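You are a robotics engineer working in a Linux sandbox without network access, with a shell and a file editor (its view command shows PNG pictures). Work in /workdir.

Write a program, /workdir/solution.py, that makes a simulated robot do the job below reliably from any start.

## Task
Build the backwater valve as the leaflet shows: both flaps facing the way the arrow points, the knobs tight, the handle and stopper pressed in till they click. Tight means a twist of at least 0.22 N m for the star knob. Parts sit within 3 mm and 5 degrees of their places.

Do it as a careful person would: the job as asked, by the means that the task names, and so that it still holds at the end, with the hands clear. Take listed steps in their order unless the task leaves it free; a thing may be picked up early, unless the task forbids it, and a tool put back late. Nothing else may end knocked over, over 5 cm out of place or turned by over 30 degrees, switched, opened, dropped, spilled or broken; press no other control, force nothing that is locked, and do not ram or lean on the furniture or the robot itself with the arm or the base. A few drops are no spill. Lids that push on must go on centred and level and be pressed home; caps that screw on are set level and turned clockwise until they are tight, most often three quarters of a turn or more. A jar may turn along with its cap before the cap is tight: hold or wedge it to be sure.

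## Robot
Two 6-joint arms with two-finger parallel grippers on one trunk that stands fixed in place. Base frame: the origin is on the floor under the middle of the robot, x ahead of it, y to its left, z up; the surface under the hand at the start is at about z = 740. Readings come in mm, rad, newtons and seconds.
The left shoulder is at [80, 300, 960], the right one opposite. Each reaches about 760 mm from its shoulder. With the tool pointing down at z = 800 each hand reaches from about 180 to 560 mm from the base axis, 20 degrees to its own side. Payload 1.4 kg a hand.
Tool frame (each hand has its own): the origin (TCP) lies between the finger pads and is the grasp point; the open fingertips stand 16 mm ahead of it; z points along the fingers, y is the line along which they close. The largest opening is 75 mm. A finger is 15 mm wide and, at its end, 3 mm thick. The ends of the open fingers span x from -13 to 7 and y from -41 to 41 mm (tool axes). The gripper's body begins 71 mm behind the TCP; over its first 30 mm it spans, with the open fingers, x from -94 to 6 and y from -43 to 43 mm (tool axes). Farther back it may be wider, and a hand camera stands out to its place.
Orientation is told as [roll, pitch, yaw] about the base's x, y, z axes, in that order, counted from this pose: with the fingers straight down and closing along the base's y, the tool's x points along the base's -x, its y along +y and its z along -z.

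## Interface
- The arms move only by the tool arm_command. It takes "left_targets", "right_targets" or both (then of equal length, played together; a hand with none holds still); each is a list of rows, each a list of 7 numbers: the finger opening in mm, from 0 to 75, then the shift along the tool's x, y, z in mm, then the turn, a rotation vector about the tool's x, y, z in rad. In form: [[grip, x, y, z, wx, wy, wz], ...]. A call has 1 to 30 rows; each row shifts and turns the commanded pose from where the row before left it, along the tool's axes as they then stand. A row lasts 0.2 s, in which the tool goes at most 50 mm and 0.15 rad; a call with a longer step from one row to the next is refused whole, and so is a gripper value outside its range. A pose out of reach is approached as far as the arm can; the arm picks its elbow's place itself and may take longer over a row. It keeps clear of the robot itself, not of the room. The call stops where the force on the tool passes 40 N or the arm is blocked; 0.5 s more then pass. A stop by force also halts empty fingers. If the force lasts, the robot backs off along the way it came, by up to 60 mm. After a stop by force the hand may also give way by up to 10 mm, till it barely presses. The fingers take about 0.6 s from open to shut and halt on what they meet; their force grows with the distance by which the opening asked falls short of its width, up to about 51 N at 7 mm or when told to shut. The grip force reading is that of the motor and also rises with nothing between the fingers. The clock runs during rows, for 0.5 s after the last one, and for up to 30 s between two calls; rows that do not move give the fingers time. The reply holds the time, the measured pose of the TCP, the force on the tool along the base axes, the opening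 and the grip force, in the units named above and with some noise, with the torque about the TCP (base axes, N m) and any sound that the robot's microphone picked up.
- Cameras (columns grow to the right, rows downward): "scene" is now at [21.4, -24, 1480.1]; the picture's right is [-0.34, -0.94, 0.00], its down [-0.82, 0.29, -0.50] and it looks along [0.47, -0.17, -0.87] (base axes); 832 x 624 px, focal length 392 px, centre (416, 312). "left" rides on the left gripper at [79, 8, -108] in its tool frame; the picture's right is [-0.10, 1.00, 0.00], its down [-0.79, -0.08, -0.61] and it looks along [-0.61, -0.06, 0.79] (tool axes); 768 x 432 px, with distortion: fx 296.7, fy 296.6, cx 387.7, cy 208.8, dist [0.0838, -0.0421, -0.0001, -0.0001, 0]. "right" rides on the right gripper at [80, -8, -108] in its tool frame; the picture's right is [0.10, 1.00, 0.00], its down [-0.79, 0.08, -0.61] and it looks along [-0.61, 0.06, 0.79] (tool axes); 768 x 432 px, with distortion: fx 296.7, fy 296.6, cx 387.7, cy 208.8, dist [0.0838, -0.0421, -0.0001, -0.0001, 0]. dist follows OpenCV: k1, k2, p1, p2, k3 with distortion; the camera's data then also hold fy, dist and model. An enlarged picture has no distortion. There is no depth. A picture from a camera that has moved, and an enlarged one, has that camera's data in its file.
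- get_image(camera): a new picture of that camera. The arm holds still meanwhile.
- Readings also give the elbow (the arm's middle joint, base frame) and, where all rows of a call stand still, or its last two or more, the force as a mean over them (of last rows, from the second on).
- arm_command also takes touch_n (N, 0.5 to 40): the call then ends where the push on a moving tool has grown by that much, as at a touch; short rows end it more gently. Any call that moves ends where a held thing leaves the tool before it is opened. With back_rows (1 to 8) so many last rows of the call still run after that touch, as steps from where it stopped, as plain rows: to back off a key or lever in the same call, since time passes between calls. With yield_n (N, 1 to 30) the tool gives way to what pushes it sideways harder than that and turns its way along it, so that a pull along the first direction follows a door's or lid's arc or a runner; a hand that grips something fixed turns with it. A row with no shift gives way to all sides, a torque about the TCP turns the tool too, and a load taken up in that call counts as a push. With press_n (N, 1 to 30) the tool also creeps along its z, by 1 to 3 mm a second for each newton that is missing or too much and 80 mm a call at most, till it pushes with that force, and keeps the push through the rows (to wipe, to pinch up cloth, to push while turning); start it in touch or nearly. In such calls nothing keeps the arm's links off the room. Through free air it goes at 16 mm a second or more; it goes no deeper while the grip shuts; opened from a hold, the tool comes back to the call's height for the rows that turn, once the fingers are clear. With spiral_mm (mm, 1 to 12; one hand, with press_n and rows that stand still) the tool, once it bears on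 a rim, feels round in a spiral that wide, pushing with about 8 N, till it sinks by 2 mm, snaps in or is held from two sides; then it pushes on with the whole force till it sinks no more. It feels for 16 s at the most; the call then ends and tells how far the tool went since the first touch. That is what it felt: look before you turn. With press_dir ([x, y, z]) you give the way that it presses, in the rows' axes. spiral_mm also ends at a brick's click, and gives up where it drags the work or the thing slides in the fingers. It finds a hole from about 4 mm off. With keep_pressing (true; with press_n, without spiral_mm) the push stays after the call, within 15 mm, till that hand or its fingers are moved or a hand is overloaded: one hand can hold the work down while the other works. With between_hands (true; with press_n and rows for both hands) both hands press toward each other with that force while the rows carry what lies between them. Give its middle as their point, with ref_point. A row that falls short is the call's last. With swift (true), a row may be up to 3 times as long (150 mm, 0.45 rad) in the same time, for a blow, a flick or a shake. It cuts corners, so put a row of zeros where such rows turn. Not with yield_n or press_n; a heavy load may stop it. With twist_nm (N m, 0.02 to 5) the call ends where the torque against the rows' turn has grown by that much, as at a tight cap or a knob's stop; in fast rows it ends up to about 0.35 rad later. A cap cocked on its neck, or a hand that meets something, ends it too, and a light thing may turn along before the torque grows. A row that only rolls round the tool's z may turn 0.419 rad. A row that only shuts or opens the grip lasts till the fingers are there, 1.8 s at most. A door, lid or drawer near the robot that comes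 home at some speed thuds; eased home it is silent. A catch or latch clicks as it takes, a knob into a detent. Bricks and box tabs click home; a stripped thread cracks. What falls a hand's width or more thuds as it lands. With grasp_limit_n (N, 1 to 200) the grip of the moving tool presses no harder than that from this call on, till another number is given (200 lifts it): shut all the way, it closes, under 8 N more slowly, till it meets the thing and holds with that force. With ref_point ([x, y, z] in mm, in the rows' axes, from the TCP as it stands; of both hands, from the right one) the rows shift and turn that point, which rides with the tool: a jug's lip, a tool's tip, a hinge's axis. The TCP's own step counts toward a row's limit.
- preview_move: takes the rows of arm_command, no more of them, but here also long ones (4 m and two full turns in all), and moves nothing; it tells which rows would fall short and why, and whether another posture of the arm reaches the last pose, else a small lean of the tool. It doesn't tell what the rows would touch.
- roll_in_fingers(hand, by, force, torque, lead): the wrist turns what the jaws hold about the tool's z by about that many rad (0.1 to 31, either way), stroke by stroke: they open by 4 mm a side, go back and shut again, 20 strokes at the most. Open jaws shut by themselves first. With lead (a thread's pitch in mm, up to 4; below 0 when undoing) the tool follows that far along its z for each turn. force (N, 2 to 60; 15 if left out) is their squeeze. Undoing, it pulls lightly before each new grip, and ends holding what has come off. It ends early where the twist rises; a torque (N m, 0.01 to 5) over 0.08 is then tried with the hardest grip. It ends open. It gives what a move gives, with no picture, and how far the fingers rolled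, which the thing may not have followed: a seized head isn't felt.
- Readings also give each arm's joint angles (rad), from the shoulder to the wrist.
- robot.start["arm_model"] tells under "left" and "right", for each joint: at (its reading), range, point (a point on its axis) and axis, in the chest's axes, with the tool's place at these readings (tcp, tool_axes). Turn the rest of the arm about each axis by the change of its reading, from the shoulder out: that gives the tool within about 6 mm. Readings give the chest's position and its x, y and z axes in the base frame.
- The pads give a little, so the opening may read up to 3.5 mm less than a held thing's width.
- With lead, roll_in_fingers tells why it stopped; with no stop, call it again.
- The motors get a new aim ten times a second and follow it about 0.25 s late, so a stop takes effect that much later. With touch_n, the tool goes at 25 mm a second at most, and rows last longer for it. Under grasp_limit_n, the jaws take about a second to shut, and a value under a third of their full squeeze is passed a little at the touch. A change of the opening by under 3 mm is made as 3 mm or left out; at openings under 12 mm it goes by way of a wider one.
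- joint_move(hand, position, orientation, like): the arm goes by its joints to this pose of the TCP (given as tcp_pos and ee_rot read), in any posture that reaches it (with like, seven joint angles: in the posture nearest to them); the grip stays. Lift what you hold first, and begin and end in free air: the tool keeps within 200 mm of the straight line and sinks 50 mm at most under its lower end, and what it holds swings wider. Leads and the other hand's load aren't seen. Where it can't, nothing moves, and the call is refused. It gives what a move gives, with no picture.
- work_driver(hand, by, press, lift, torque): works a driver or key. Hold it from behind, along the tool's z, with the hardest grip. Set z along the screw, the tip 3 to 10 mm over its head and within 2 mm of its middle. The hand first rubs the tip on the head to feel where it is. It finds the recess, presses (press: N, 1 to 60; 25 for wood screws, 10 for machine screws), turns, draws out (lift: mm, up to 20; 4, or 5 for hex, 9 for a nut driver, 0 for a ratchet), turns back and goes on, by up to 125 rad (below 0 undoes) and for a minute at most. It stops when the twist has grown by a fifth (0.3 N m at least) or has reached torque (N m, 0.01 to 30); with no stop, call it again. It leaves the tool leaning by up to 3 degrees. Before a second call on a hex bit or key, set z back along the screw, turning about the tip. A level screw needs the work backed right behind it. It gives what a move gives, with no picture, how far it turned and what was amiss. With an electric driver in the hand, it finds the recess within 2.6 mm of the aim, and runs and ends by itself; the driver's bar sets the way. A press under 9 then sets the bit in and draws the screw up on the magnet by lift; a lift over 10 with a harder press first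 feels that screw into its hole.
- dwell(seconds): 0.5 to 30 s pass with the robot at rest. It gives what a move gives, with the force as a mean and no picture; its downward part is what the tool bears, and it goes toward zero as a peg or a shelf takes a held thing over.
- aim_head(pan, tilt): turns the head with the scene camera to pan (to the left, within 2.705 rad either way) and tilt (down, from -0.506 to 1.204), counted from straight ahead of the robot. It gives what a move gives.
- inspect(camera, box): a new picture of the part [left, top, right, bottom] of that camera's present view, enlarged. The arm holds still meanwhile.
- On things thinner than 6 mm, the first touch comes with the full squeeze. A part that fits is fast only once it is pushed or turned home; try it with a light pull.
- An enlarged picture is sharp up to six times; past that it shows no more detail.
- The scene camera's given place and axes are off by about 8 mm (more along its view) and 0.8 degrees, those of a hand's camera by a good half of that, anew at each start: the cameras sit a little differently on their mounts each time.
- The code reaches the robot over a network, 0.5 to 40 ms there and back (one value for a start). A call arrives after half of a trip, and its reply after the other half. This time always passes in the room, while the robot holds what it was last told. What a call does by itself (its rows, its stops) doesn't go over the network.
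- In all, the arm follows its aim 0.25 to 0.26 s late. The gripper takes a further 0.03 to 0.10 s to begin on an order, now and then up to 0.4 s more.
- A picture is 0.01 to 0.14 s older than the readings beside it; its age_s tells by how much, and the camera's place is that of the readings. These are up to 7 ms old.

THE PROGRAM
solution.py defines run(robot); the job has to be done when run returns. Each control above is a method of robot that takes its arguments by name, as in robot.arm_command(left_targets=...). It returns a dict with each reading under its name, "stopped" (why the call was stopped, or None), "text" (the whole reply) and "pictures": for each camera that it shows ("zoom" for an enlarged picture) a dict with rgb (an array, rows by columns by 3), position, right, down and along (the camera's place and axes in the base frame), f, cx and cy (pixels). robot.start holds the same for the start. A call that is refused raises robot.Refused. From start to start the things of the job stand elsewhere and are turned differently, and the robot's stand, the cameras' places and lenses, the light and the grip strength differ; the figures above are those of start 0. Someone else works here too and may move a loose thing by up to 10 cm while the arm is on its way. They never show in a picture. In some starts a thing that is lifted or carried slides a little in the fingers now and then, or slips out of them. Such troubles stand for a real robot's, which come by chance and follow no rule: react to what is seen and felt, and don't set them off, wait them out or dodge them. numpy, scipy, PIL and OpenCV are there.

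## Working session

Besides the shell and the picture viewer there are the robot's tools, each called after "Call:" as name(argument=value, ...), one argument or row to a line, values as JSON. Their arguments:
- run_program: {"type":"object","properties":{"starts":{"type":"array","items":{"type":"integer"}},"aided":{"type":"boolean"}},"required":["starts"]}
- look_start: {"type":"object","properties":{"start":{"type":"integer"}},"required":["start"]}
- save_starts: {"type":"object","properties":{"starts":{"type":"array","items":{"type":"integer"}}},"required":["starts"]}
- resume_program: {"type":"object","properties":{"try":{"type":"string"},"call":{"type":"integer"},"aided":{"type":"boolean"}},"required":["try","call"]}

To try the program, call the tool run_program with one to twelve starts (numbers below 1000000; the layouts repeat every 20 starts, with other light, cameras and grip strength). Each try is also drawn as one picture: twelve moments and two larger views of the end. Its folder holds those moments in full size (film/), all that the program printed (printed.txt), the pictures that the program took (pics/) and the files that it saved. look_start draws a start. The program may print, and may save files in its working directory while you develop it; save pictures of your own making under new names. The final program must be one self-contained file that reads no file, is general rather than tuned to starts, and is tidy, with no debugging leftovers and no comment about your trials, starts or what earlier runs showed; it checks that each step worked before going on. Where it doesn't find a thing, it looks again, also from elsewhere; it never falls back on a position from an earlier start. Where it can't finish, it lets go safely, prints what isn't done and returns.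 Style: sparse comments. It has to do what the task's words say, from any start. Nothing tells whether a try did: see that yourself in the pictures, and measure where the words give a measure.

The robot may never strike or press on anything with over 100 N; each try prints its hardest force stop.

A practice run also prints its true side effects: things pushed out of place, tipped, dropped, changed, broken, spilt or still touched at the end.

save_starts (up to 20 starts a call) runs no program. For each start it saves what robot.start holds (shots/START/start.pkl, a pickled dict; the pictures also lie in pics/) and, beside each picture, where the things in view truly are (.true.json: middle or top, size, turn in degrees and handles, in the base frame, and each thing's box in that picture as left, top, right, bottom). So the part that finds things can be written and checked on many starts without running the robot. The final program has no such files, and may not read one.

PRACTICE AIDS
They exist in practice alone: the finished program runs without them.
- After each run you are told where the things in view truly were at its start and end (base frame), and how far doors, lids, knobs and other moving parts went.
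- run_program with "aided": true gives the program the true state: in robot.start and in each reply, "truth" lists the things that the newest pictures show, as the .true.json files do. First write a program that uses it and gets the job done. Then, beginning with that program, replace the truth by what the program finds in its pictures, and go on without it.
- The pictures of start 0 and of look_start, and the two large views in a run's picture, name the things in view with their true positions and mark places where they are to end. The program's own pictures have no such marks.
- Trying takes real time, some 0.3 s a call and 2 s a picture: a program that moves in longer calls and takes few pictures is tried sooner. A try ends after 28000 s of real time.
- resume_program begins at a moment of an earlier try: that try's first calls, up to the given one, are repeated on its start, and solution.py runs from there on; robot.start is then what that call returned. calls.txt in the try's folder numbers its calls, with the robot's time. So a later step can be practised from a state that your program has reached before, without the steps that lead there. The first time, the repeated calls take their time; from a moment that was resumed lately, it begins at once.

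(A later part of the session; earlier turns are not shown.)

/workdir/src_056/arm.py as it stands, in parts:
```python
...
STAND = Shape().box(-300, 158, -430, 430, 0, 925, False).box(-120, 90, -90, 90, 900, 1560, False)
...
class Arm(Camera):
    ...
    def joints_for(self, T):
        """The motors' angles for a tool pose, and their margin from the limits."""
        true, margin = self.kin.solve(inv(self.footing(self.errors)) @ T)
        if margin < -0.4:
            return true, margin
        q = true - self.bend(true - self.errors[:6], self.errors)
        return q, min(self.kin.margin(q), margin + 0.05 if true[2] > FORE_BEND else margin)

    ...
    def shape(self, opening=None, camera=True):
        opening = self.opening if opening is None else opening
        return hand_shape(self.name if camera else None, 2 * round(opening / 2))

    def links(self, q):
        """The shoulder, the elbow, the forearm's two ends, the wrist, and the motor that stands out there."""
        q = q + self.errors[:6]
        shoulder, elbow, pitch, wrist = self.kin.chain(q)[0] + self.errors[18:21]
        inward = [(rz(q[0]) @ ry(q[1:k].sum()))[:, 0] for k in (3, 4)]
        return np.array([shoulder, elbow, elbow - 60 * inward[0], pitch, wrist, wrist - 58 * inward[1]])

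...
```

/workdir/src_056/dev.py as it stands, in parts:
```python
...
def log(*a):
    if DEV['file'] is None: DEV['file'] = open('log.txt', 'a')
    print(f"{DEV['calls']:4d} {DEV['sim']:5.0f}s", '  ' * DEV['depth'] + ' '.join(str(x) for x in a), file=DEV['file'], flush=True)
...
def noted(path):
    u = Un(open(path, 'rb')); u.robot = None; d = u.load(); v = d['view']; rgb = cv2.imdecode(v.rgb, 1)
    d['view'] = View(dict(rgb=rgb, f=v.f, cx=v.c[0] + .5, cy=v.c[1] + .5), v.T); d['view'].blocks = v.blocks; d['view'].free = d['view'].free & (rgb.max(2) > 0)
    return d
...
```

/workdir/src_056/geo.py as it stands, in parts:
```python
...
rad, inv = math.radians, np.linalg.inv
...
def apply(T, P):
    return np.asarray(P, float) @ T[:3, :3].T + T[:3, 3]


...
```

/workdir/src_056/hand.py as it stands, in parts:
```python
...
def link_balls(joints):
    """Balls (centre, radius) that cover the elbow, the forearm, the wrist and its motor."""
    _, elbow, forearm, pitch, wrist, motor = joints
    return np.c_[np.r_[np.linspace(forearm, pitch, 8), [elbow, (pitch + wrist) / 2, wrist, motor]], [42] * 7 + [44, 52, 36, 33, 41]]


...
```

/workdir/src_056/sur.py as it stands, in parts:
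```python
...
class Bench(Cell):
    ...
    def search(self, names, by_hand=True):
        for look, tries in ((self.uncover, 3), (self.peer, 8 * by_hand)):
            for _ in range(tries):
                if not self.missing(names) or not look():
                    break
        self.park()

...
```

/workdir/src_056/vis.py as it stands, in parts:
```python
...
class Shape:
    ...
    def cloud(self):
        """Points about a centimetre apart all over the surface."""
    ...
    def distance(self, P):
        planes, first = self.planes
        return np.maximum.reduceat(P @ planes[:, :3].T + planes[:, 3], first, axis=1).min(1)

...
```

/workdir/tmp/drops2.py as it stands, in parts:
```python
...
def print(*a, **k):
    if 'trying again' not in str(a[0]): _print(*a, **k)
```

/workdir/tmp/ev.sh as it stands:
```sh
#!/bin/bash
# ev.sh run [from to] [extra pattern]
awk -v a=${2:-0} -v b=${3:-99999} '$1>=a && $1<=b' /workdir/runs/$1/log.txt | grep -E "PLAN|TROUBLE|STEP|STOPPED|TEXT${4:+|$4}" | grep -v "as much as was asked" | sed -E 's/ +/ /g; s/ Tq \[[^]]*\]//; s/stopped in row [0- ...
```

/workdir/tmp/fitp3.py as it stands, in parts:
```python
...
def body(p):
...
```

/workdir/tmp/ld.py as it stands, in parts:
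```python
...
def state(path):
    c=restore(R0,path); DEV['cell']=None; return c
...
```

```bash
cd /workdir; P=runs/056_start215/pics; python3 mont.py tmp/m.png 3 0.6 $P/877_zoom.png $P/880_zoom.png $P/899_zoom.png $P/902_zoom.png $P/943_zoom.png $P/946_zoom.png; cat $P/946_zoom.json; echo; tmp/ev.sh 055_start115 | grep -A3 "STEP knob [34]" | cut -c1-170; tmp/ev.sh 048_start95 | grep -A3 "STEP knob [34]" | cut -c1-170; ls runs/055_start115/*.pkl | grep state; sed -n '/^class Kinematics/,/^# ------/p' src/geo.py
```

```text
{"position": [195.6, -393.7, 906.7], "right": [-0.9441, 0.3227, 0.0677], "down": [0.3137, 0.8162, 0.4853], "along": [0.1014, 0.4793, -0.8718], "f": 615.7, "cx": 358.9, "cy": 322.9, "age_s": 0.093}
 586 1117s === STEP knob 3
 587 1117s PLAN knob 3 3.5: (take right w38([3,0,14] 30)) (lay <478.9,-62.7,-150.0 y-44 t0>) (take right w37([-3,-2,8] 0)) put <-97.0,-77.0,18.0 y180 t0>
 599 1149s PLAN knob 3 3.5: (lay <309.8,-86.6,-150.0 y-66 t0>) (take right w37([-3,-2,8] 0)) put <-97.0,-77.0,18.0 y180 t0>
 609 1190s PLAN knob 3 0.0: (take right w37([-3,-2,8] 0)) put <-97.0,-77.0,18.0 y180 t0>
--
 778 1512s === STEP knob 4
 779 1512s PLAN knob 4 0.0: (take right w37([1,-4,8] 0)) put <97.0,-77.0,18.0 y72 t0>
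 789 1534s PLAN knob 4 0.0: put <97.0,-77.0,18.0 y-0 t0>
 926 1799s STOPPED the torque grew by the amount asked
 556 1052s === STEP knob 3
 557 1052s PLAN knob 3 3.5: (take right w38([3,0,14] 30)) (lay <328.0,68.6,-150.0 y129 t0>) (take right w37([4,0,8] 0)) put <-97.0,-77.0,18.0 y36 t0>
 570 1084s PLAN knob 3 3.5: (lay <390.6,-89.4,-150.0 y136 t0>) (take right w37([4,0,8] 0)) put <-97.0,-77.0,18.0 y36 t0>
 581 1132s PLAN knob 3 0.0: (take right w37([4,0,8] 0)) put <-97.0,-77.0,18.0 y36 t0>
--
 734 1432s === STEP knob 4
 735 1432s PLAN knob 4 0.0: (take right w37([1,-4,8] 0)) put <97.0,-77.0,18.0 y72 t0>
 746 1453s PLAN knob 4 0.0: put <97.0,-77.0,18.0 y0 t0>
 879 1710s STOPPED the torque grew by the amount asked
runs/055_start115/state_1071.pkl
runs/055_start115/state_1118.pkl
runs/055_start115/state_129.pkl
runs/055_start115/state_170.pkl
runs/055_start115/state_214.pkl
runs/055_start115/state_257.pkl
runs/055_start115/state_423.pkl
runs/055_start115/state_585.pkl
runs/055_start115/state_777.pkl
runs/055_start115/state_83.pkl
runs/055_start115/state_941.pkl
class Kinematics:
    """Joints: heading, shoulder, elbow, wrist pitch, wrist yaw (0 straight), roll; signs as on the right arm."""

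    def __init__(self, start, hand):
        model = start["arm_model"][hand]
        points = np.array(model["point"])
        self.base = vec(points[0, 0], points[0, 1], points[1, 2] + start["chest position"][2])
        self.offset = float(np.linalg.norm(points[1, :2] - points[0, :2]))
        self.sign = 1.0 if hand == "right" else -1.0
        limits = np.array(model["range"])
        ends = np.array([self.from_reading(limits[:, k]) for k in (0, 1)])
        self.low, self.high = ends.min(0), ends.max(0)
        self.low[2] = FORE_BEND

    def from_reading(self, a):
        s = self.sign
        return vec(s * a[0], a[1], a[3], a[4], s * (a[5] - math.pi / 2), s * a[6])

    def margin(self, q):
        """In rad; a tenth also stands for 10 mm short of the full stretch."""
        stretch = (UPPER + FORE) / 800 * (q[..., 2] - FORE_BEND) ** 2
        return np.minimum(np.minimum(q - self.low, self.high - q).min(-1), stretch)

    def chain(self, q):
        """Shoulder, elbow, wrist pitch and wrist points, and the tool's pose."""
        H = rz(q[0])
        pts = [self.base + H[:, 0] * self.offset]
        for length, a in ((UPPER, q[1]), (FORE, q[1] + q[2] - FORE_BEND), (WRIST, q[1] + q[2] + q[3])):
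            pts.append(pts[-1] + H @ vec(math.sin(a), 0, math.cos(a)) * length)
        R = H @ ry(q[1] + q[2] + q[3]) @ rx(q[4]) @ rz(q[5])
        return np.array(pts), pose(pts[-1] - R @ WRIST_IN_TOOL, R)

    def forward(self, q):
        return self.chain(q)[1]

    def forwards(self, q):
        """The wrist's pitch point and the tool's pose, for many postures."""
        pitch, T = np.cumsum(q[..., 1:4], -1) - (0, FORE_BEND, 0), np.tile(np.eye(4), (*q.shape[:-1], 1, 1))
        turns = np.stack([q[..., 0], pitch[..., 2], q[..., 4]], -1).reshape(-1, 3)
        R = Rotation.from_euler("ZYX", turns) * Rotation.from_rotvec(np.outer(q[..., 5], UP))
        r, z = self.offset + np.cumsum(np.sin(pitch) * LINKS, -1), np.cumsum(np.cos(pitch) * LINKS, -1)
        points = self.base + np.stack([r * np.cos(q[..., :1]), r * np.sin(q[..., :1]), z], -1)
        T[..., :3, :3] = R.as_matrix().reshape(T[..., :3, :3].shape)
        T[..., :3, 3] = points[..., 2, :] - T[..., :3, :3] @ WRIST_IN_TOOL
        return points[..., 1, :], T

    def solve(self, T):
        """Joints for tool poses, and how far (rad) they stay from their limits; below 0 when out of reach."""
        R = T[..., :3, :3]
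        x, y, z = np.moveaxis(T[..., :3, 3] + R @ WRIST_IN_TOOL - self.base, -1, 0)
        heading = np.arctan2(y, x)
        c, s = np.cos(heading), np.sin(heading)
        across = c[..., None] * R[..., 1, :] - s[..., None] * R[..., 0, :]
        pitch = np.arctan2(c * R[..., 0, 2] + s * R[..., 1, 2], R[..., 2, 2]) % (2 * math.pi)
        r, z = np.hypot(x, y) - self.offset - WRIST * np.sin(pitch), z - WRIST * np.cos(pitch)
        d = np.hypot(r, z)
        bend = np.arccos(np.clip((d * d - UPPER ** 2 - FORE ** 2) / (2 * UPPER * FORE), -1, 1))
        shoulder = np.arctan2(r, z) - np.arctan2(FORE * np.sin(bend), UPPER + FORE * np.cos(bend))
        q = np.stack([heading, shoulder, bend + FORE_BEND, wrap(pitch - shoulder - bend - FORE_BEND),
                      -np.arcsin(np.clip(across[..., 2], -1, 1)), np.arctan2(across[..., 0], across[..., 1])], -1)
        return q, np.where(d > UPPER + FORE, (UPPER + FORE - d) / 100, self.margin(q))

    def levers(self, q, point):
        """How a point of the tool moves (mm) per rad of each joint."""
        return np.array([apply(self.forward(q + d), point) - apply(self.forward(q - d), point) for d in np.eye(6) / 2000]) * 1000

    def load(self, q):
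        """Rough torques (N m) that the arm's own weight puts on its joints."""
        pts, T = self.chain(q)
        at = np.array([*(pts[:-1] + pts[1:]) / 2, pts[3], apply(T, (-40, 0, -100))])
        weight = vec(13.7, 9.8, 4.4, 3.9, 6.9) / 1000
        carried, moment = np.cumsum(weight[::-1])[::-1], np.cumsum((at * weight[:, None])[::-1], 0)[::-1]
        arm = moment - pts[[0, 1, 2, 3, 3]] * carried[:, None]
        across = vec(-math.sin(q[0]), math.cos(q[0]), 0)
        axes = np.array([across, across, across, T[:3, :3] @ rz(-q[5])[:, 0], T[:3, 2]])
        return np.r_[0.0, axes[:, 1] * arm[:, 0] - axes[:, 0] * arm[:, 1]]
```

View /workdir/tmp/m.png

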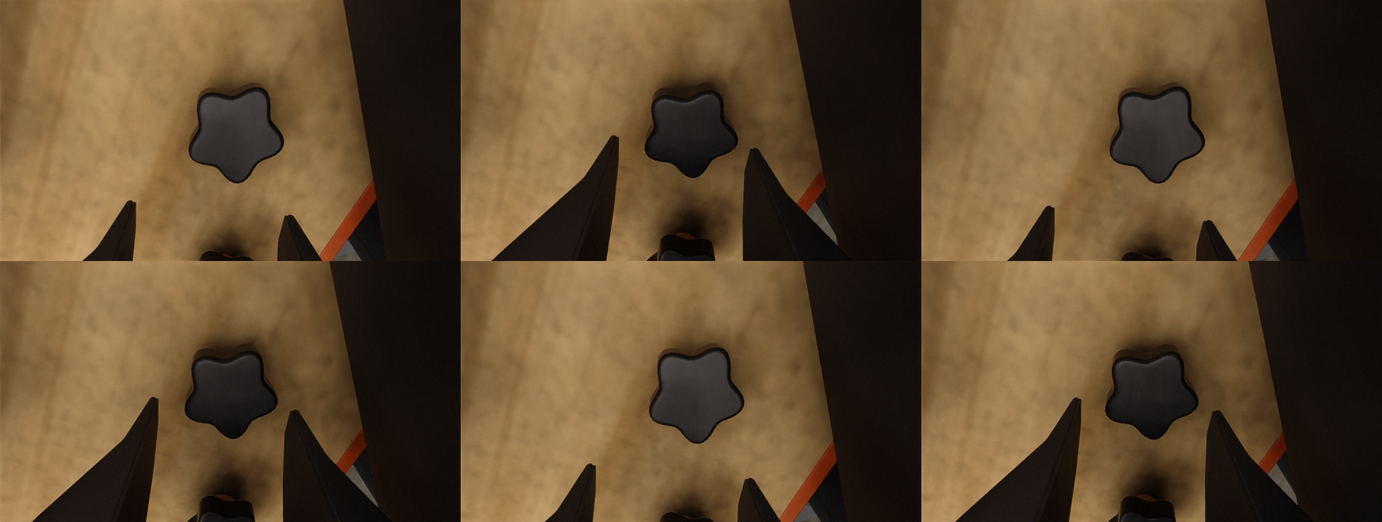

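```bash
cd /workdir; ./b.sh; sed -n '/def set_down/,/---- putting in/p' src/act.py
```

```text
3136 solution.py
    def set_down(self, arm):
        """Lets go of the held thing on a free spot of the bench, where it has to be found anew."""
        name, spots = arm.held.name, list(self.free_spots(arm))
        arm.askew = arm.askew and bool(spots)
        _, T = min(spots or self.free_spots(arm), key=lambda spot: spot[0], default=(0, None))
        if T is None:
            raise Trouble(f"no room to set the {name} down")
        arm.travel(T)
        arm.glide(shifted(T, (TABLE + 20 - T[2, 3] if arm.askew else -34) * UP), 15, touch_n=6)
        self.unhand(arm, 25)
        del self.things[name]
        self.draw_back(arm)

    def pressing_pose(self, thing, tops, ways):
        """An arm and a pose for pressing with shut fingers on one of the points and going one of the ways, and those two."""
        obstacles = self.obstacles(without=[thing])
        axes = [tool_axes(yaw, lean) for yaw, lean in itertools.product(angles(0, 345, 15), angles(-5, 55, 5))]
        tips = [vec(math.copysign(4, -R[2, 0]), 0, 15.5) for R in axes]
        for way, top in itertools.product(ways, tops):
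            options, poses = [], np.array([pose(top - R @ tip, R) for R, tip in zip(axes, tips)])
            for arm in self.arms:
                margins = np.array([arm.margins(shifted(poses, shift)) for shift in (0 * UP, 45 * UP, way)])
                for k in np.flatnonzero(margins.min(0) > 0.08):
                    wrist_load = np.linalg.norm(arm.kin.levers(arm.joints_for(poses[k])[0], tips[k])[3:, 2])
                    options.append((wrist_load / 60 + strain(margins[0, k]), arm, poses[k]))
            for _, arm, T in sorted(options, key=lambda option: option[0]):
                if all(arm.room_at(shifted(T, shift - 3 * UP), obstacles, 0) > 2 for shift in (0, way, way / 2, 48 * UP)):
                    return arm, T, top, way
        raise Trouble(f"no way found to press on the {thing.name}")

    def cost_to_take(self, thing, shift, obstacles):
        planner = Planner(self, Thing(thing.name, thing.shape, shifted(thing.T, shift)), [])
        planner.obstacles = obstacles
        return planner.first_hold()[0]

    def drag(self, thing):
        """Draws a thing a little way under the shut fingertips, towards where it can be taken."""
        obstacles, points = self.obstacles(without=[thing]), apply(thing.T, thing.shape.cloud)

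        def cost(way):
            rooms = np.array([[min(shape.clearance(apply(inv(T), P)), 0) for shape, T in obstacles] for P in (points, points + way)])
            clash = np.abs(np.diff(rooms, axis=0).clip(max=0)).sum()
            return min(self.cost_to_take(thing, way, obstacles), 12) + clash + 3 * self.hazard(points + way).mean()

        ways = sorted((DRAG * rz(a)[:, 0] for a in angles(0, 340, 20)), key=cost)[:7]
        arm, T, top, way = self.pressing_pose(thing, list(upper_points(thing)), ways)
        self.other(arm).retire()
        arm.fingers(0)
        arm.travel(shifted(T, 45 * UP))
        seen = self.spot(arm, thing, thing.play)
        T = T if seen is None else shifted(T, (seen @ inv(thing.T) @ np.r_[top, 1])[:3] - top)
        del self.things[thing.name]
        arm.glide(shifted(T, 8 * UP), 30, touch_n=10)
        pushes = [(0, k / 4) for k in range(4)] + [(share, 1) for share in np.linspace(0, 1, 16)]
        arm.send([arm.aim_for(shifted(T, share * way), part * (4 * unit(way) - 9 * UP), top + share * way) for share, part in pushes])
        arm.glide(arm.place(), 60)
        arm.glide(shifted(arm.place(), 45 * UP), 60)

    def move_aside(self, thing):
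        """Gets a thing, in whatever way it can, to where there is more room."""
        if not self.holder(thing):
            cost, arm, grip = Planner(self, thing, [], grips_anyhow(thing)).first_hold()
            if np.isfinite(cost):
                self.take(thing, arm, grip)
            else:
                self.drag(thing)
        if self.holder(thing):
            self.set_down(self.holder(thing))

    def hand_over(self, giver, P, taker, grip):
        thing = giver.held
        taker.retire()
        giver.travel(P @ inv(giver.grasp))
        self.regard(giver)
        taker.fingers(grip.opening)
        taker.travel(backed(thing.T @ grip.T, 60, 0))
        try:
            for by in (25, 0):
                T = self.spot(taker, thing, IN_HAND)
                if T is not None:
                    taker.local = thing.T @ inv(T) @ taker.local
                elif by:
                    raise Trouble(f"the {taker.name} hand's camera does not make out the {thing.name}")
                self.reach_to(taker, backed(thing.T @ grip.T, by, 0), 60 if by else 25)
            self.clasp(taker, thing, grip)
        except Trouble:
            taker.glide(backed(taker.place(), 45, 0), 50)
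            raise
        self.unhand(giver, 20)
        giver.glide(backed(giver.place(), 60, 0))
        giver.retire()
        self.regard(taker)

    def bring(self, thing, goals):
        """Gets the thing into a hold from which it can reach a goal; returns the arm and that goal's poses."""
        for _ in range(10):
            try:
                (what, *step), arm = Planner(self, thing, goals).solve()[0], self.holder(thing)
            except NoWay:
                self.move_aside(thing)
                raise
            if what == "put":
                return arm, step[0]
            if what == "take":
                self.take(thing, *step)
            elif what == "lay":
                self.lay(arm, *step)
            else:
                self.hand_over(arm, *step)
        raise Trouble(f"no good hold on the {thing.name}")

    # ---- putting in
```

Call:
run_program(
  starts=[215,219],
)

```text
start 215: the program ran to its end; ended at 1859 s after 962 calls; force stops 0; side effects: none; picture: runs/057_start215/film.png
truly, at the start (base frame, mm): steel flap gate middle [653.0, -296.0, 815.0], turned 144.0 degrees; black flap gate middle [709.0, -337.0, 815.0], turned 144.0 degrees; lid gasket middle [506.0, -167.0, 757.0], turned -166.0 degrees; backwater valve lid middle [133.0, -705.0, 758.0], turned -140.0 degrees; star knob middle [522.0, -492.0, 753.0], turned -118.0 degrees; star knob middle [291.0, -312.0, 753.0], turned 1.0 degrees; star knob middle [233.0, -264.0, 753.0], turned 58.0 degrees; star knob middle [203.0, -335.0, 753.0], turned 76.0 degrees; locking handle middle [352.0, -625.0, 752.0], turned 61.0 degrees; test stopper middle [-28.0, -609.0, 756.0], turned -125.0 degrees; lever block middle [88.0, -499.0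, 757.0], turned -135.0 degrees; backwater valve leaflet middle [381.0, -843.0, 873.0], turned -143.0 degrees
truly, at the end (base frame, mm): steel flap gate middle [405.0, -402.0, 823.0], turned -135.0 degrees; black flap gate middle [356.0, -451.0, 823.0], turned -135.0 degrees; lid gasket middle [374.0, -432.0, 891.0], turned -135.0 degrees; backwater valve lid middle [374.0, -431.0, 911.0], turned -135.0 degrees; star knob middle [497.0, -418.0, 914.0], turned -136.0 degrees; star knob middle [362.0, -553.0, 914.0], turned 38.0 degrees; star knob middle [233.0, -264.0, 753.0], turned 58.0 degrees; star knob middle [203.0, -335.0, 753.0], turned 76.0 degrees; locking handle middle [352.0, -625.0, 752.0], turned 61.0 degrees
The knob 1 holds 0.36 N m.
the right hand met something; trying again
The knob 2 holds 0.39 N m.
the right hand met something; trying again
the right hand met something; trying again
the right hand met something; trying again
the right hand met something; trying again
the right hand met something; trying again
the right hand met something; trying again
the right hand met something; trying again
the right hand met something; trying again
the right hand met something; trying again
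the right hand met something; trying again
the right hand met something; trying again
Stopped: the right hand met something. Not done: knob 3, knob 4, handle, stopper.
calls 962 pics 255 real 2192 rss 310

start 219: the program ran to its end; ended at 2054 s after 1086 calls; force stops 0; side effects: none; picture: runs/057_start219/film.png
truly, at the start (base frame, mm): steel flap gate middle [682.0, 276.0, 815.0], turned 155.0 degrees; black flap gate middle [746.0, 247.0, 815.0], turned 155.0 degrees; lid gasket middle [469.0, 318.0, 757.0], turned -89.0 degrees; backwater valve lid middle [496.0, -432.0, 758.0], turned -77.0 degrees; star knob middle [413.0, -34.0, 753.0], turned 49.0 degrees; star knob middle [447.0, 50.0, 753.0], turned 8.0 degrees; star knob middle [341.0, -113.0, 753.0], turned 90.0 degrees; star knob middle [400.0, 120.0, 753.0], turned 165.0 degrees; locking handle middle [573.0, -216.0, 752.0], turned -59.0 degrees; test stopper middle [432.0, -147.0, 756.0], turned -31.0 degrees; lever block middle [415.0, -240.0, 757.0], turned -90.0 degrees; gasket rest middle [469.0, 318.0, 748.0], turned -89.0 degrees; gate rack middle [718.0, 259.0, 762.0], turned -25.0 degrees
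truly, at the end (base frame, mm): steel flap gate middle [570.0, 53.0, 823.0], turned -90.0 degrees; black flap gate middle [571.0, -17.0, 823.0], turned -90.0 degrees; lid gasket middle [570.0, 11.0, 891.0], turned -90.0 degrees; backwater valve lid middle [571.0, 10.0, 911.0], turned -90.0 degrees; star knob middle [647.0, -86.0, 914.0], turned 90.0 degrees; star knob middle [648.0, 108.0, 914.0], turned 32.0 degrees; star knob middle [492.0, -87.0, 914.0], turned -172.0 degrees; star knob middle [492.0, 107.0, 914.0], turned -163.0 degrees; locking handle middle [571.0, -48.0, 912.0], turned 91.0 degrees; test stopper middle [571.0, 74.0, 917.0], turned -13.0 degrees
the steel gate has swung in the fingers; trying again
The knob 1 holds 0.34 N m.
The knob 2 holds 0.42 N m.
The knob 3 holds 0.48 N m.
The knob 4 holds 0.30 N m.
The valve is built.
calls 1086 pics 193 real 2423 rss 301
```

```bash
cd /workdir; cp final_056.py solution.py; tmp/ev.sh 057_start215 | sed -n '/STEP knob 3/,$p' | grep -v "in take\|in put\|in bring" | head -30 | cut -c1-200
```

```text
 678 1261s === STEP knob 3
 680 1261s PLAN knob 3 0.6: (take right w37([4,1,9] 8)) put <-97.0,-77.0,18.0 y36 t0>
 688 1283s TEXT right hand out of reach, approached as far as the arm can: row 3 (row 3: the arm would meet the robot's body; short by 4.0 mm and 0.0 rad)
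 689 1284s TEXT right hand out of reach, approached as far as the arm can: row 1 (row 1: the arm would meet the robot's body; short by 17.0 mm and 0.0 rad)
 690 1285s TEXT right hand out of reach, approached as far as the arm can: row 1 (row 1: the arm would meet the robot's body; short by 11.0 mm and 0.0 rad)
 691 1286s TEXT right hand out of reach, approached as far as the arm can: row 1 (row 1: the arm would meet the robot's body; short by 12.0 mm and 0.0 rad)
 692 1286s TEXT right hand out of reach, approached as far as the arm can: row 1 (row 1: the arm would meet the robot's body; short by 12.0 mm and 0.0 rad)
 693 1287s TROUBLE in grab : the right hand met something
 701 1302s PLAN knob 3 0.8: (take right w37([2,4,9] 8)) put <-97.0,-77.0,18.0 y12 t0>
 709 1324s TEXT right hand out of reach, approached as far as the arm can: row 2 (row 2: the arm would meet the robot's body; short by 3.0 mm and 0.0 rad)
 710 1324s TEXT right hand out of reach, approached as far as the arm can: row 1 (row 1: the arm would meet the robot's body; short by 21.0 mm and 0.017 rad)
 711 1325s TEXT right hand out of reach, approached as far as the arm can: row 1 (row 1: the arm would meet the robot's body; short by 14.0 mm and 0.0 rad)
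 712 1326s TEXT right hand out of reach, approached as far as the arm can: row 1 (row 1: the arm would meet the robot's body; short by 14.0 mm and 0.0 rad)
 713 1327s TEXT right hand out of reach, approached as far as the arm can: row 1 (row 1: the arm would meet the robot's body; short by 14.0 mm and 0.0 rad)
 714 1328s TROUBLE in grab : the right hand met something
 726 1342s PLAN knob 3 0.6: (take right w37([4,1,9] 8)) put <-97.0,-77.0,18.0 y36 t0>
 734 1375s TEXT right hand out of reach, approached as far as the arm can: row 4 (row 4: the arm would meet the robot's body; short by 4.0 mm and 0.0 rad)
 735 1376s TEXT right hand out of reach, approached as far as the arm can: row 1 (row 1: the arm would meet the robot's body; short by 15.0 mm and 0.017 rad)
 736 1376s TEXT right hand out of reach, approached as far as the arm can: row 1 (row 1: the arm would meet the robot's body; short by 10.0 mm and 0.0 rad)
 737 1377s TEXT right hand out of reach, approached as far as the arm can: row 1 (row 1: the arm would meet the robot's body; short by 10.0 mm and 0.0 rad)
 738 1378s TEXT right hand out of reach, approached as far as the arm can: row 1 (row 1: the arm would meet the robot's body; short by 10.0 mm and 0.0 rad)
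 739 1379s TROUBLE in grab : the right hand met something
 750 1394s PLAN knob 3 0.6: (take right w37([4,1,9] 8)) put <-97.0,-77.0,18.0 y36 t0>
 758 1429s TEXT right hand out of reach, approached as far as the arm can: row 4 (row 4: the arm would meet the robot's body; short by 3.0 mm and 0.0 rad)
 759 1430s TEXT right hand out of reach, approached as far as the arm can: row 1 (row 1: the arm would meet the robot's body; short by 14.0 mm and 0.017 rad)
 760 1431s TEXT right hand out of reach, approached as far as the arm can: row 1 (row 1: the arm would meet the robot's body; short by 11.0 mm and 0.017 rad)
 761 1432s TEXT right hand out of reach, approached as far as the arm can: row 1 (row 1: the arm would meet the robot's body; short by 11.0 mm and 0.017 rad)
 762 1432s TEXT right hand out of reach, approached as far as the arm can: row 1 (row 1: the arm would meet the robot's body; short by 10.0 mm and 0.017 rad)
 763 1433s TROUBLE in grab : the right hand met something
 774 1447s PLAN knob 3 0.6: (take right w37([4,1,9] 8)) put <-97.0,-77.0,18.0 y36 t0>
```

```bash
cd /workdir; awk '$1>=680 && $1<=727' runs/057_start215/log.txt | grep -v TEXT | sed -E 's/ +/ /g' | cut -c1-175 | head -60; grep -n "missed" src/*.py | grep -v dev.py | cut -c1-160; sed -n '/def review/,/def search/p' src/sur.py | head -60
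```

```text
 680 1261s ~ way LEAFLET sup 0.41 n 652 share [1. 0.] <99.0,386.1,-149.9 y-0 t0>
 680 1261s search (lid gasket steel gate black gate knob 1 knob 2 knob 3 knob 4)
 680 1261s `locate -> knob 3 
 680 1261s put knob 3 ((0.00 (<-97.0,-77.0,40.0 y0 t0> <-97.0,-77.0,24.0 y0 t0> <-97.0,-77.0,18.0 y0 t0> <-97.0,-77.0,11.0 y0 t0> <-97.0,-77.0,11.0 y-9 t0> <-97.0,-77.0,11.0 y
 680 1261s PLAN knob 3 0.6 cpu 4.7: (take right w37([4,1,9] 8)) put <-97.0,-77.0,18.0 y36 t0>
 680 1261s take knob 3 right w37([4,1,9] 8)
 680 1261s grab knob 3 right w37([4,1,9] 8)
 681 1268s R fingers 51.33 -> None | at [246.3 -77.9 199. ] lag [-1.6 0. 0.6] open 50.4 F [-0. -2. 1.] 
 683 1279s R travel <29.5,-189.5,-73.9 y19 t173> -> None | at [ 29.8 -190.1 -73.1] lag [-0.6 0.2 0.8] open 50.4 F [-1. -0. 0.] 
 684 1279s ~ spot KNOB sup 0.87 n 135 moved [-0.5 0.8 2.9 0. 0.1 -0.6]
 684 1279s spot right knob 3 (8 8 2.50 0.01 0.01 0.10) -> <53.9,-189.7,-147.1 y-6 t0> 
 685 1281s R glide <45.3,-190.0,-102.1 y18 t173> 60 touch_n=14 -> None | at [ 45.2 -191.4 -101. ] lag [-0.9 1. 1.2] open 50.4 F [-0. 1. 0.] 
 686 1282s R settle <45.3,-190.0,-102.1 y18 t173> 1.20 -> 0.18 | at [ 45.4 -190.1 -101.9] lag [-0. 0. 0.1] open 50.4 F [0. 1. 1.] 
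 687 1282s ~ spot KNOB sup 0.78 n 141 moved [ 0.6 -0.4 -1. 0.4 -0. 0.1]
 687 1282s spot right knob 3 (8 8 2.50 0.01 0.01 0.10) -> <53.7,-189.1,-148.1 y-6 t1> 
 688 1283s R glide <56.6,-188.9,-125.4 y18 t173> 25 touch_n=14 -> None | at [ 48.4 -189.7 -110.8] lag [0. 0. 0.] open 50.4 F [0. 0. 1.] 
 692 1286s R settle <56.6,-188.9,-125.4 y18 t173> 1.20 -> 11.08 | at [ 48.4 -189.8 -110.8] lag [2.7 3.1 7.3] open 50.4 F [-0. -0. 0.] 
 693 1287s R glide <45.4,-190.1,-101.9 y18 t173> -> None | at [ 45.4 -189.9 -102.1] lag [ 0.1 -0.1 -0.3] open 50.4 F [-0. -0. -1.] 
 693 1287s TROUBLE in grab : the right hand met something
 693 1287s TROUBLE in take : the right hand met something
 693 1287s TROUBLE in put : the right hand met something
 693 1287s recover
 693 1287s clear_off left
 693 1287s clear_off right
 694 1289s R glide <43.8,-190.3,-77.2 y18 t173> 40 -> None | at [ 42.4 -189.3 -77.1] lag [1.7 0.2 0.1] open 50.4 F [ 0. -2. 0.] 
 695 1290s R glide <40.9,-189.7,-52.2 y18 t173> 40 -> None | at [ 40.3 -189.1 -52.2] lag [ 0.9 -0.1 -0.1] open 50.4 F [ 0. 0. -1.] 
 696 1292s R glide <38.8,-189.6,-27.3 y18 t173> 40 -> None | at [ 37.7 -189.1 -27.9] lag [ 1.1 0.4 -0.7] open 50.4 F [0. 0. 1.] 
 697 1293s R glide <36.3,-189.8,-3.0 y18 t173> 40 -> None | at [ 36.1 -189.9 -3.9] lag [ 0. 0.2 -0.9] open 50.4 F [ 0. -0. -1.] 
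 699 1302s R travel [-1.2 -0.3 1.7 1.2 0. 0. ] -> None | at [244.5 -77.3 198.9] lag [0.1 0.8 0.6] open 50.4 F [-0. -0. -0.] 
 699 1302s clear_off left
 699 1302s clear_off right
 699 1302s locate knob 3 <-97.0,-77.0,15.0 y0 t0> [1.5 1.5 6. 0.01 0.01 0.3 ]
 699 1302s scan scene (knob 3 knob 4 handle stopper block)
 700 1302s review . (knob 3 knob 4 handle stopper block)
 700 1302s ~ review KNOB sup 0.90 n 19 moved [-0.3 0.7 -0. 0. 0. 0.1]
 700 1302s ~ review KNOB sup 0.88 n 27 moved [-0.4 0. -0. 0. 0. -0.1]
 700 1302s guesses LEAFLET . -> (fit0.52/136) 
 700 1302s confirm leaflet LEAFLET scene fit0.52/136
 701 1302s ~ way LEAFLET sup 0.41 n 652 share [1. 0.] <98.6,386.1,-150.0 y-0 t0>
 701 1302s search (lid gasket steel gate black gate knob 1 knob 2 knob 3 knob 4)
 701 1302s `locate -> knob 3 
 701 1302s put knob 3 ((0.00 (<-97.0,-77.0,40.0 y0 t0> <-97.0,-77.0,24.0 y0 t0> <-97.0,-77.0,18.0 y0 t0> <-97.0,-77.0,11.0 y0 t0> <-97.0,-77.0,11.0 y-9 t0> <-97.0,-77.0,11.0 y
 701 1302s PLAN knob 3 0.8 cpu 4.7: (take right w37([2,4,9] 8)) put <-97.0,-77.0,18.0 y12 t0>
 701 1302s take knob 3 right w37([2,4,9] 8)
 701 1302s grab knob 3 right w37([2,4,9] 8)
 702 1309s R fingers 51.33 -> None | at [244.5 -77.3 199.2] lag [0. 0. 0.3] open 50.4 F [0. 0. 1.] 
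 704 1319s R travel <54.9,-162.1,-70.6 y42 t173> -> None | at [ 54.8 -161. -69.9] lag [ 0.9 -0.7 0.7] open 50.4 F [-0. 0. 0.] 
 705 1319s ~ spot KNOB sup 0.73 n 121 moved [ 0.5 0.2 -0.2 0.9 0.3 -0.1]
 705 1319s spot right knob 3 (8 8 2.50 0.01 0.01 0.10) -> <53.1,-189.0,-148.3 y-6 t2> 
 706 1322s R glide <54.7,-175.9,-102.8 y42 t174> 60 touch_n=14 -> None | at [ 56.7 -173.7 -102.1] lag [ 0.2 -2.8 0.7] open 50.4 F [ 2. -0. -0.] 
 707 1323s R settle <54.7,-175.9,-102.8 y42 t174> 1.20 -> 0.64 | at [ 54. -176.1 -102.7] lag [0.2 0.2 0. ] open 50.4 F [ 0. -0. -0.] 
 708 1323s ~ spot KNOB sup 0.75 n 145 moved [ 0. 1.4 -0.5 0.5 0.1 0.3]
 708 1323s spot right knob 3 (8 8 2.50 0.01 0.01 0.10) -> <52.0,-190.1,-148.8 y-6 t2> 
 709 1324s R glide <53.8,-186.9,-126.2 y43 t174> 25 touch_n=14 -> None | at [ 53.3 -177.3 -108.5] lag [0. 0. 0.] open 50.4 F [-0. -0. 0.] 
 713 1327s R settle <53.8,-186.9,-126.2 y43 t174> 1.20 -> 12.94 | at [ 53.3 -177.3 -108.5] lag [ 3.7 -3. 8.8] open 50.4 F [0. 0. 1.] 
 714 1328s R glide <54.0,-176.1,-102.7 y42 t174> -> None | at [ 53.2 -177.3 -101.9] lag [-0.3 1.4 0.8] open 50.4 F [ 0. 0. -0.] 
 714 1328s TROUBLE in grab : the right hand met something
 714 1328s TROUBLE in take : the right hand met something
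 714 1328s TROUBLE in put : the right hand met something
 714 1328s recover
src/act.py:191:        thing.missed.append((arm, grip))
src/act.py:201:                thing.missed *= not moved
src/act.py:206:        thing.missed.clear()
src/arm.py:25:        self.view, self.home, self.missed = None, None, []
src/plan.py:180:        for arm, grip in thing.missed:
    def review(self, view, names):
        """Forgets the things that should show in this view and don't."""
        for thing in [self.things[name] for name in names if name in self.things]:
            rest = view.without(thing.name)
            if padded(rest, 3).sees(apply(thing.T, thing.shape.cloud)).mean() > 0.6:
                fit = find_edges(thing.shape, thing.T, [rest], [4, 4, 1, 0.005, 0.005, 0.04], spacing=3)
                if fit.support < 0.4 or not coloured(SORTS[thing.name], fit.T, rest, 0.45):
                    del self.things[thing.name]

    def find(self, name, camera, view):
        sort = SORTS[name]
        for guess in self.beside(sort, view) + self.guesses(sort, view)[:3]:
            thing = self.confirm(name, sort, camera, guess)
            if thing:
                return thing

    def scan(self, camera, doubted=()):
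        """Looks for whatever is missing with this camera, from where it is."""
        view, barren = camera.look(), []
        self.review(view, doubted)
        new_gate = self.missing(GATES)
        for name in (name for name in self.missing() if not any(SORTS[name] is sort for sort in barren)):
            view.blocks = self.blocks(camera.name)
            thing = self.before and name in NEEDED and self.rummage(name, camera, view) or self.find(name, camera, view)
            if thing:
                self.things[name] = thing
            else:
                barren.append(SORTS[name])
        if new_gate and all(name in self.things and self.things[name].view for name in GATES):
            self.tell_gates_apart()
        self.add_stands()
        view.blocks = self.blocks(camera.name)
        self.unseen = self.unseen[~padded(view, 12).sees(self.unseen) | ~view.inside(view.project(self.unseen), 20)]
        for thing in self.things.values():
            self.unseen = self.unseen[thing.shape.distance(apply(inv(thing.T), self.unseen)) > 15]

    def tell_gates_apart(self):
        """Judges each gate again, with the other known to stand in the way; the lighter one is the steel one."""
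        gates, found = [self.things[name] for name in GATES], []
        for gate, other in (gates, gates[::-1]):
            view = gate.view.without(*GATES)
            view.blocks[other.name] = (GATE, other.T, 0.5)
            T = right_way_round(GATE_SORT, Fit(gate.T), view).T
            found.append((brightness(apply(T, GATE.cloud), view), T, gate.view))
        for gate, (_, T, view) in zip(gates, sorted(found, key=lambda f: -f[0])):
            gate.T, gate.view = T, view

    def add_stands(self):
        """The rack and the gasket's rest are known by what stands in them."""
        gates = self.racked()
        if len(gates) == 2:
            self.things["rack"] = Thing("rack", RACK, pose((*(gates[0].T + gates[1].T)[:2, 3] / 2, TABLE), rz(yaw_of(gates[0].T))))
        if self.stands("gasket", 16):
            self.things["rest"] = Thing("rest", REST, shifted(self.things["gasket"].T, -16 * UP))

    def forget_views(self):
        T, half = self.top
        cells = apply(T, [(x, y, 12) for x, y in itertools.product(*(np.arange(25 - h, h - 20, 25) for h in half))])
        self.unseen = cells[np.min([np.linalg.norm((cells - arm.kin.base)[:, :2], axis=1) for arm in self.arms], 0) < 780]
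```

```bash
cd /workdir; grep -l "robot's body" runs/*/log.txt | while read f; do echo "$f $(grep -c "robot's body" $f) $(grep "robot's body" $f | head -1 | cut -c1-12)"; done; sed -n '/def clear_off/,$p' src/act.py
```

```text
runs/025_start15/log.txt 4  456  1125s 
runs/032_start53/log.txt 1  853  1737s 
runs/036_start73/log.txt 41  704  1386s 
runs/057_start215/log.txt 66  503   939s 
    def clear_off(self, arm):
        """After a mishap: frees the hand from whatever it is close to, leaving what sticks fast, and parks the arm."""
        arm.aim = arm.read
        if not arm.held and arm.grip == 0:
            arm.fingers(arm.opening + 14)
        if arm.held:
            with contextlib.suppress(Trouble):
                self.regard(arm)
        for _ in range(5):
            if arm.room(arm.q, self.obstacles(arm), None, arm.load()) > 20:
                break
            start = arm.place()
            arm.glide(shifted(start, 25 * (UP if arm.held else arm.way_out(start, self.obstacles(arm))[0])), 40)
            if arm.held and (arm.place() - start)[2, 3] < 12 and arm.force[2] < -8:
                arm.glide(start, 40)
                self.unhand(arm)
        if arm.held and arm.askew:
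            self.set_down(arm)
        arm.retire()
```

```bash
cd /workdir; ls runs/057_start215/state*; grep -h "WRIST_IN_TOOL =\|^UPPER\|^LINKS" src/*.py; sed -n '/^def hand_shape/,/^def finger/p;/^def link_balls/,/^def link_shape/p' src/hand.py | head -50; cat > tmp/q6.py <<'EOF'
exec(open('/workdir/tmp/ld.py').read())
import glob,re
for run in ('057_start215','036_start73','025_start15','032_start53','055_start115','048_start95','055_start113','055_start107'):
    states=sorted(glob.glob(f'/workdir/runs/{run}/state_*.pkl'),key=lambda p:int(p.split('_')[-1][:-4]))
    L=open(f'/workdir/runs/{run}/log.txt').read().splitlines()
    blocked={int(l.split()[0]) for l in L if "robot's body" in l}
    try: job=state(states[-1])
    except Exception as e: print(run,'no state'); continue
    print(run)
    for f in sorted(glob.glob(f'/workdir/runs/{run}/n*_spot_*.pkl')):
        n=int(f.split('/n')[-1][:4]); d=noted(f)
        arm=job.arms[0 if 'left' not in d['view'].blocks or 'left arm' not in d['view'].blocks else 1]
        T=d['view'].T@inv(arm.mount)
        nxt=next((l for l in L if int(l.split()[0] if l.split() and l.split()[0].isdigit() else 0)==n+1 and ' glide ' in l and ' 25 touch' in l),None)
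        if not nxt: continue
        at=np.array(re.search(r'\| at \[(.*?)\]',nxt).group(1).split(),float)
        T[:3,3]=apply(job.body.T,at); q,m=arm.joints_for(T)
        hand=apply(T,arm.shape(50).cloud); b=link_balls(arm.links(q))
        dh=STAND.distance(hand); db=STAND.distance(b[:,:3])-b[:,3]
        if min(dh.min(),db.min())<60 or n+1 in blocked:
            k=np.argmin(dh)
            print(' ',n,'BLOCK' if n+1 in blocked else 'ok   ',arm.name[0],'tcp',T[:3,3].round(0),'z',T[:3,2].round(2),'hand %.0f'%dh.min(),arm.shape(50).cloud[k].round(0),'links %.0f'%db.min(),b[np.argmin(db)].round(0),'q',q.round(2))
EOF
timeout 550 python3 tmp/q6.py
```

```text
runs/057_start215/state_115.pkl
runs/057_start215/state_159.pkl
runs/057_start215/state_234.pkl
runs/057_start215/state_279.pkl
runs/057_start215/state_327.pkl
runs/057_start215/state_497.pkl
runs/057_start215/state_677.pkl
LINKS = UPPER, FORE, WRIST = 264.0, 252.25, 74.0
WRIST_IN_TOOL = vec(-44.0, 0.0, -166.3)
def hand_shape(hand, opening):
    """In tool axes; with no hand named, without the camera."""
    s = Shape()
    for side in (-1, 1):
        for levels in (FINGER_LEVELS[:3], FINGER_LEVELS[2:5], FINGER_LEVELS[4:]):
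            s.hull([(x, side * (opening / 2 + y), z) for z, back, thick in levels for x in (back, 6.5) for y in (0, thick)])
    wide = max(opening / 2 + 27, 45)
    s.box(-94, 10, -wide, wide, -80, -60, False).box(-95, 12, -44.5, 44.5, -101, -80, False)
    s.solid(circle(-44, 0, 32, 12), -205, -100)
    underside = np.zeros((0, 3))
    if hand:
        y = CAMERA_SIDE[hand]
        camera = pose((89, y, -120), ry(-0.657))
        underside = apply(camera, list(itertools.product([13], (-9, -3, 3, 9), (-9, -3, 3, 9))))
        s.hull([(x, y + d, z + e) for x, z in ((-15, -135), (88, -121)) for d in (-7, 7) for e in (-7, 7)])
        s.hull(list(itertools.product((-13, 13), repeat=3)), camera)
    z = np.arange(16.0, -18, -3)
    back, thick = (np.interp(-z, [-level[0] for level in FINGER_LEVELS], [level[k] for level in FINGER_LEVELS]) for k in (1, 2))
    rim = np.r_[np.c_[back, thick, z], np.c_[0 * z + 6.5, thick, z], [(x, 2.8, 16) for x in (-2, 1, 4)]]
    s.cloud = np.concatenate([s.cloud, underside] + [(rim * (1, k, 1) + (0, opening / 2, 0)) * (1, side, 1) for k in (0, 1) for side in (-1, 1)])
    return s


def finger_outline():
def link_balls(joints):
    """Balls (centre, radius) that cover the elbow, the forearm, the wrist and its motor."""
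    _, elbow, forearm, pitch, wrist, motor = joints
    return np.c_[np.r_[np.linspace(forearm, pitch, 8), [elbow, (pitch + wrist) / 2, wrist, motor]], [42] * 7 + [44, 52, 36, 33, 41]]


def link_shape(joints):
057_start215
  524 ok    r tcp [ 294. -314.  764.] z [ 0.22 -0.3  -0.93] hand 31 [ 107.  -21. -122.] links 64 [ 266. -298. 1006.   44.] q [0.05 0.2  2.62 0.15 0.32 0.9 ]
  687 BLOCK r tcp [ 215. -340.  779.] z [-0.06 -0.11 -0.99] hand 10 [ 10.  52. -60.] links 49 [ 251. -282. 1011.   44.] q [ 0.14  0.14  2.67  0.47  0.1  -1.  ]
  708 BLOCK r tcp [ 221. -353.  782.] z [-0.01 -0.11 -0.99] hand 11 [ 10.  52. -60.] links 32 [ 226. -291.  978.   36.] q [ 0.11  0.03  2.76  0.42  0.11 -1.45]
  733 BLOCK r tcp [ 215. -342.  777.] z [-0.06 -0.11 -0.99] hand 10 [ 10.  52. -60.] links 48 [ 250. -284. 1010.   44.] q [ 0.13  0.14  2.67  0.45  0.1  -1.02]
  757 BLOCK r tcp [ 214. -342.  778.] z [-0.07 -0.11 -0.99] hand 10 [ 10.  52. -60.] links 50 [ 252. -284. 1010.   44.] q [ 0.13  0.15  2.66  0.47  0.1  -1.  ]
  781 BLOCK r tcp [ 214. -341.  779.] z [-0.07 -0.11 -0.99] hand 9 [ 10.  52. -60.] links 50 [ 252. -282. 1011.   44.] q [ 0.14  0.14  2.67  0.47  0.1  -1.  ]
  806 BLOCK r tcp [ 215. -342.  777.] z [-0.07 -0.11 -0.99] hand 10 [ 10.  52. -60.] links 50 [ 252. -283. 1009.   44.] q [ 0.13  0.15  2.67  0.46  0.1  -1.01]
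  830 BLOCK r tcp [ 215. -340.  782.] z [-0.07 -0.12 -0.99] hand 10 [ 10.  52. -60.] links 50 [ 252. -280. 1014.   44.] q [ 0.15  0.13  2.66  0.49  0.11 -0.99]
  855 BLOCK r tcp [ 215. -341.  781.] z [-0.07 -0.11 -0.99] hand 10 [ 10.  52. -60.] links 51 [ 253. -283. 1013.   44.] q [ 0.14  0.13  2.66  0.48  0.1  -1.  ]
  878 BLOCK r tcp [ 215. -341.  779.] z [-0.06 -0.11 -0.99] hand 9 [ 10.  52. -60.] links 49 [ 251. -283. 1011.   44.] q [ 0.14  0.13  2.67  0.47  0.1  -1.  ]
  902 BLOCK r tcp [ 215. -343.  779.] z [-0.06 -0.11 -0.99] hand 9 [ 10.  52. -60.] links 49 [ 251. -284. 1011.   44.] q [ 0.13  0.13  2.67  0.46  0.11 -1.01]
  926 BLOCK r tcp [ 215. -341.  778.] z [-0.06 -0.11 -0.99] hand 10 [ 10.  52. -60.] links 50 [ 252. -282. 1010.   44.] q [ 0.14  0.14  2.67  0.46  0.1  -1.  ]
  950 BLOCK r tcp [ 215. -341.  779.] z [-0.06 -0.11 -0.99] hand 10 [ 10.  52. -60.] links 49 [ 251. -282. 1011.   44.] q [ 0.14  0.14  2.67  0.46  0.1  -1.  ]
036_start73
  476 ok    l tcp [232. 379. 763.] z [ 0.06  0.71 -0.7 ] hand 16 [ 10.  52. -80.] links 19 [221. 293. 984.  44.] q [-0.04  0.18  2.85  0.06 -0.82 -1.55]
025_start15
  350 ok    r tcp [ 285. -309.  763.] z [ 0.29 -0.4  -0.87] hand 18 [ 107.  -21. -122.] links 38 [ 240. -275. 1001.   44.] q [0.15 0.19 2.68 0.06 0.45 0.96]
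  454 ok    l tcp [ 210. -330.  770.] z [-0.43 -0.67 -0.6 ] hand 4 [-94. -52. -60.] links 25 [ 167.   37. 1004.   52.] q [-1.21  1.41  0.54  0.5   0.7   0.71]
  580 ok    r tcp [ 229. -265.  762.] z [ 0.01 -0.02 -1.  ] hand 11 [ 107.  -21. -122.] links 41 [ 243. -302. 1004.   44.] q [0.01 0.17 2.68 0.32 0.02 1.15]
  699 ok    r tcp [ 247. -318.  758.] z [-0.3  -0.53 -0.79] hand 58 [ 6. 28. 16.] links 98 [ 240. -228. 1149.   52.] q [ 0.38  0.78  2.12  0.83  0.39 -0.61]
032_start53
  189 ok    r tcp [495.  76. 940.] z [ 0.39  0.59 -0.71] hand 223 [ -44.   32. -205.] links 53 [ 195. -184. 1177.   52.] q [ 0.71  0.61  1.35  0.38 -0.19 -0.72]
  531 ok    l tcp [224. 385. 763.] z [ 0.05  0.8  -0.59] hand 9 [ 10.  52. -80.] links 25 [227. 276. 970.  44.] q [-0.18  0.3   2.8   0.17 -0.96 -1.78]
  706 ok    l tcp [260. 352. 763.] z [ 0.15  0.7  -0.7 ] hand 38 [ 10.  52. -80.] links 41 [243. 266. 984.  44.] q [-0.22  0.25  2.72  0.16 -0.82 -1.61]
  864 ok    l tcp [328. 156. 765.] z [ 0.02 -0.   -1.  ] hand 58 [ 107.   21. -122.] links 96 [ 207.  238. 1185.   52.] q [-0.45  0.55  2.05  0.51 -0.03 -0.66]
055_start115
  431 ok    r tcp [ 280. -300.  765.] z [ 0.29 -0.4  -0.87] hand 14 [ 107.  -21. -122.] links 34 [ 236. -267. 1003.   44.] q [0.15 0.18 2.68 0.08 0.45 0.98]
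  594 ok    r tcp [ 202. -327.  767.] z [-0.39 -0.32 -0.86] hand 15 [ 6. 28. 16.] links 104 [ 304. -248. 1055.   42.] q [ 0.18  0.61  2.29  0.77  0.24 -0.49]
  785 ok    r tcp [ 226. -257.  761.] z [ 0.01 -0.01 -1.  ] hand 8 [ 107.  -21. -122.] links 38 [ 240. -295. 1001.   44.] q [0.   0.19 2.67 0.32 0.01 1.16]
048_start95
  403 ok    r tcp [ 278. -303.  763.] z [ 0.29 -0.4  -0.87] hand 12 [ 107.  -21. -122.] links 33 [ 235. -270. 1001.   44.] q [0.15 0.19 2.68 0.06 0.45 0.97]
  564 ok    r tcp [ 199. -332.  768.] z [-0.39 -0.32 -0.86] hand 13 [ 6. 28. 16.] links 101 [ 301. -253. 1057.   42.] q [ 0.17  0.61  2.29  0.76  0.25 -0.51]
  741 ok    r tcp [ 225. -258.  762.] z [ 0.01 -0.01 -1.  ] hand 6 [ 107.  -21. -122.] links 38 [ 240. -296. 1002.   44.] q [0.01 0.19 2.67 0.32 0.01 1.15]
055_start113
  448 ok    l tcp [227. 380. 764.] z [ 0.06  0.79 -0.6 ] hand 12 [ 10.  52. -80.] links 25 [227. 273. 972.  44.] q [-0.18  0.28  2.81  0.15 -0.95 -1.74]
055_start107
  945 ok    l tcp [368. 155. 758.] z [ 0.45  0.39 -0.8 ] hand 63 [ -60.  -28. -205.] links 44 [ 186.  159. 1163.   52.] q [-0.83  0.71  2.18  0.27 -0.62  1.53]
```

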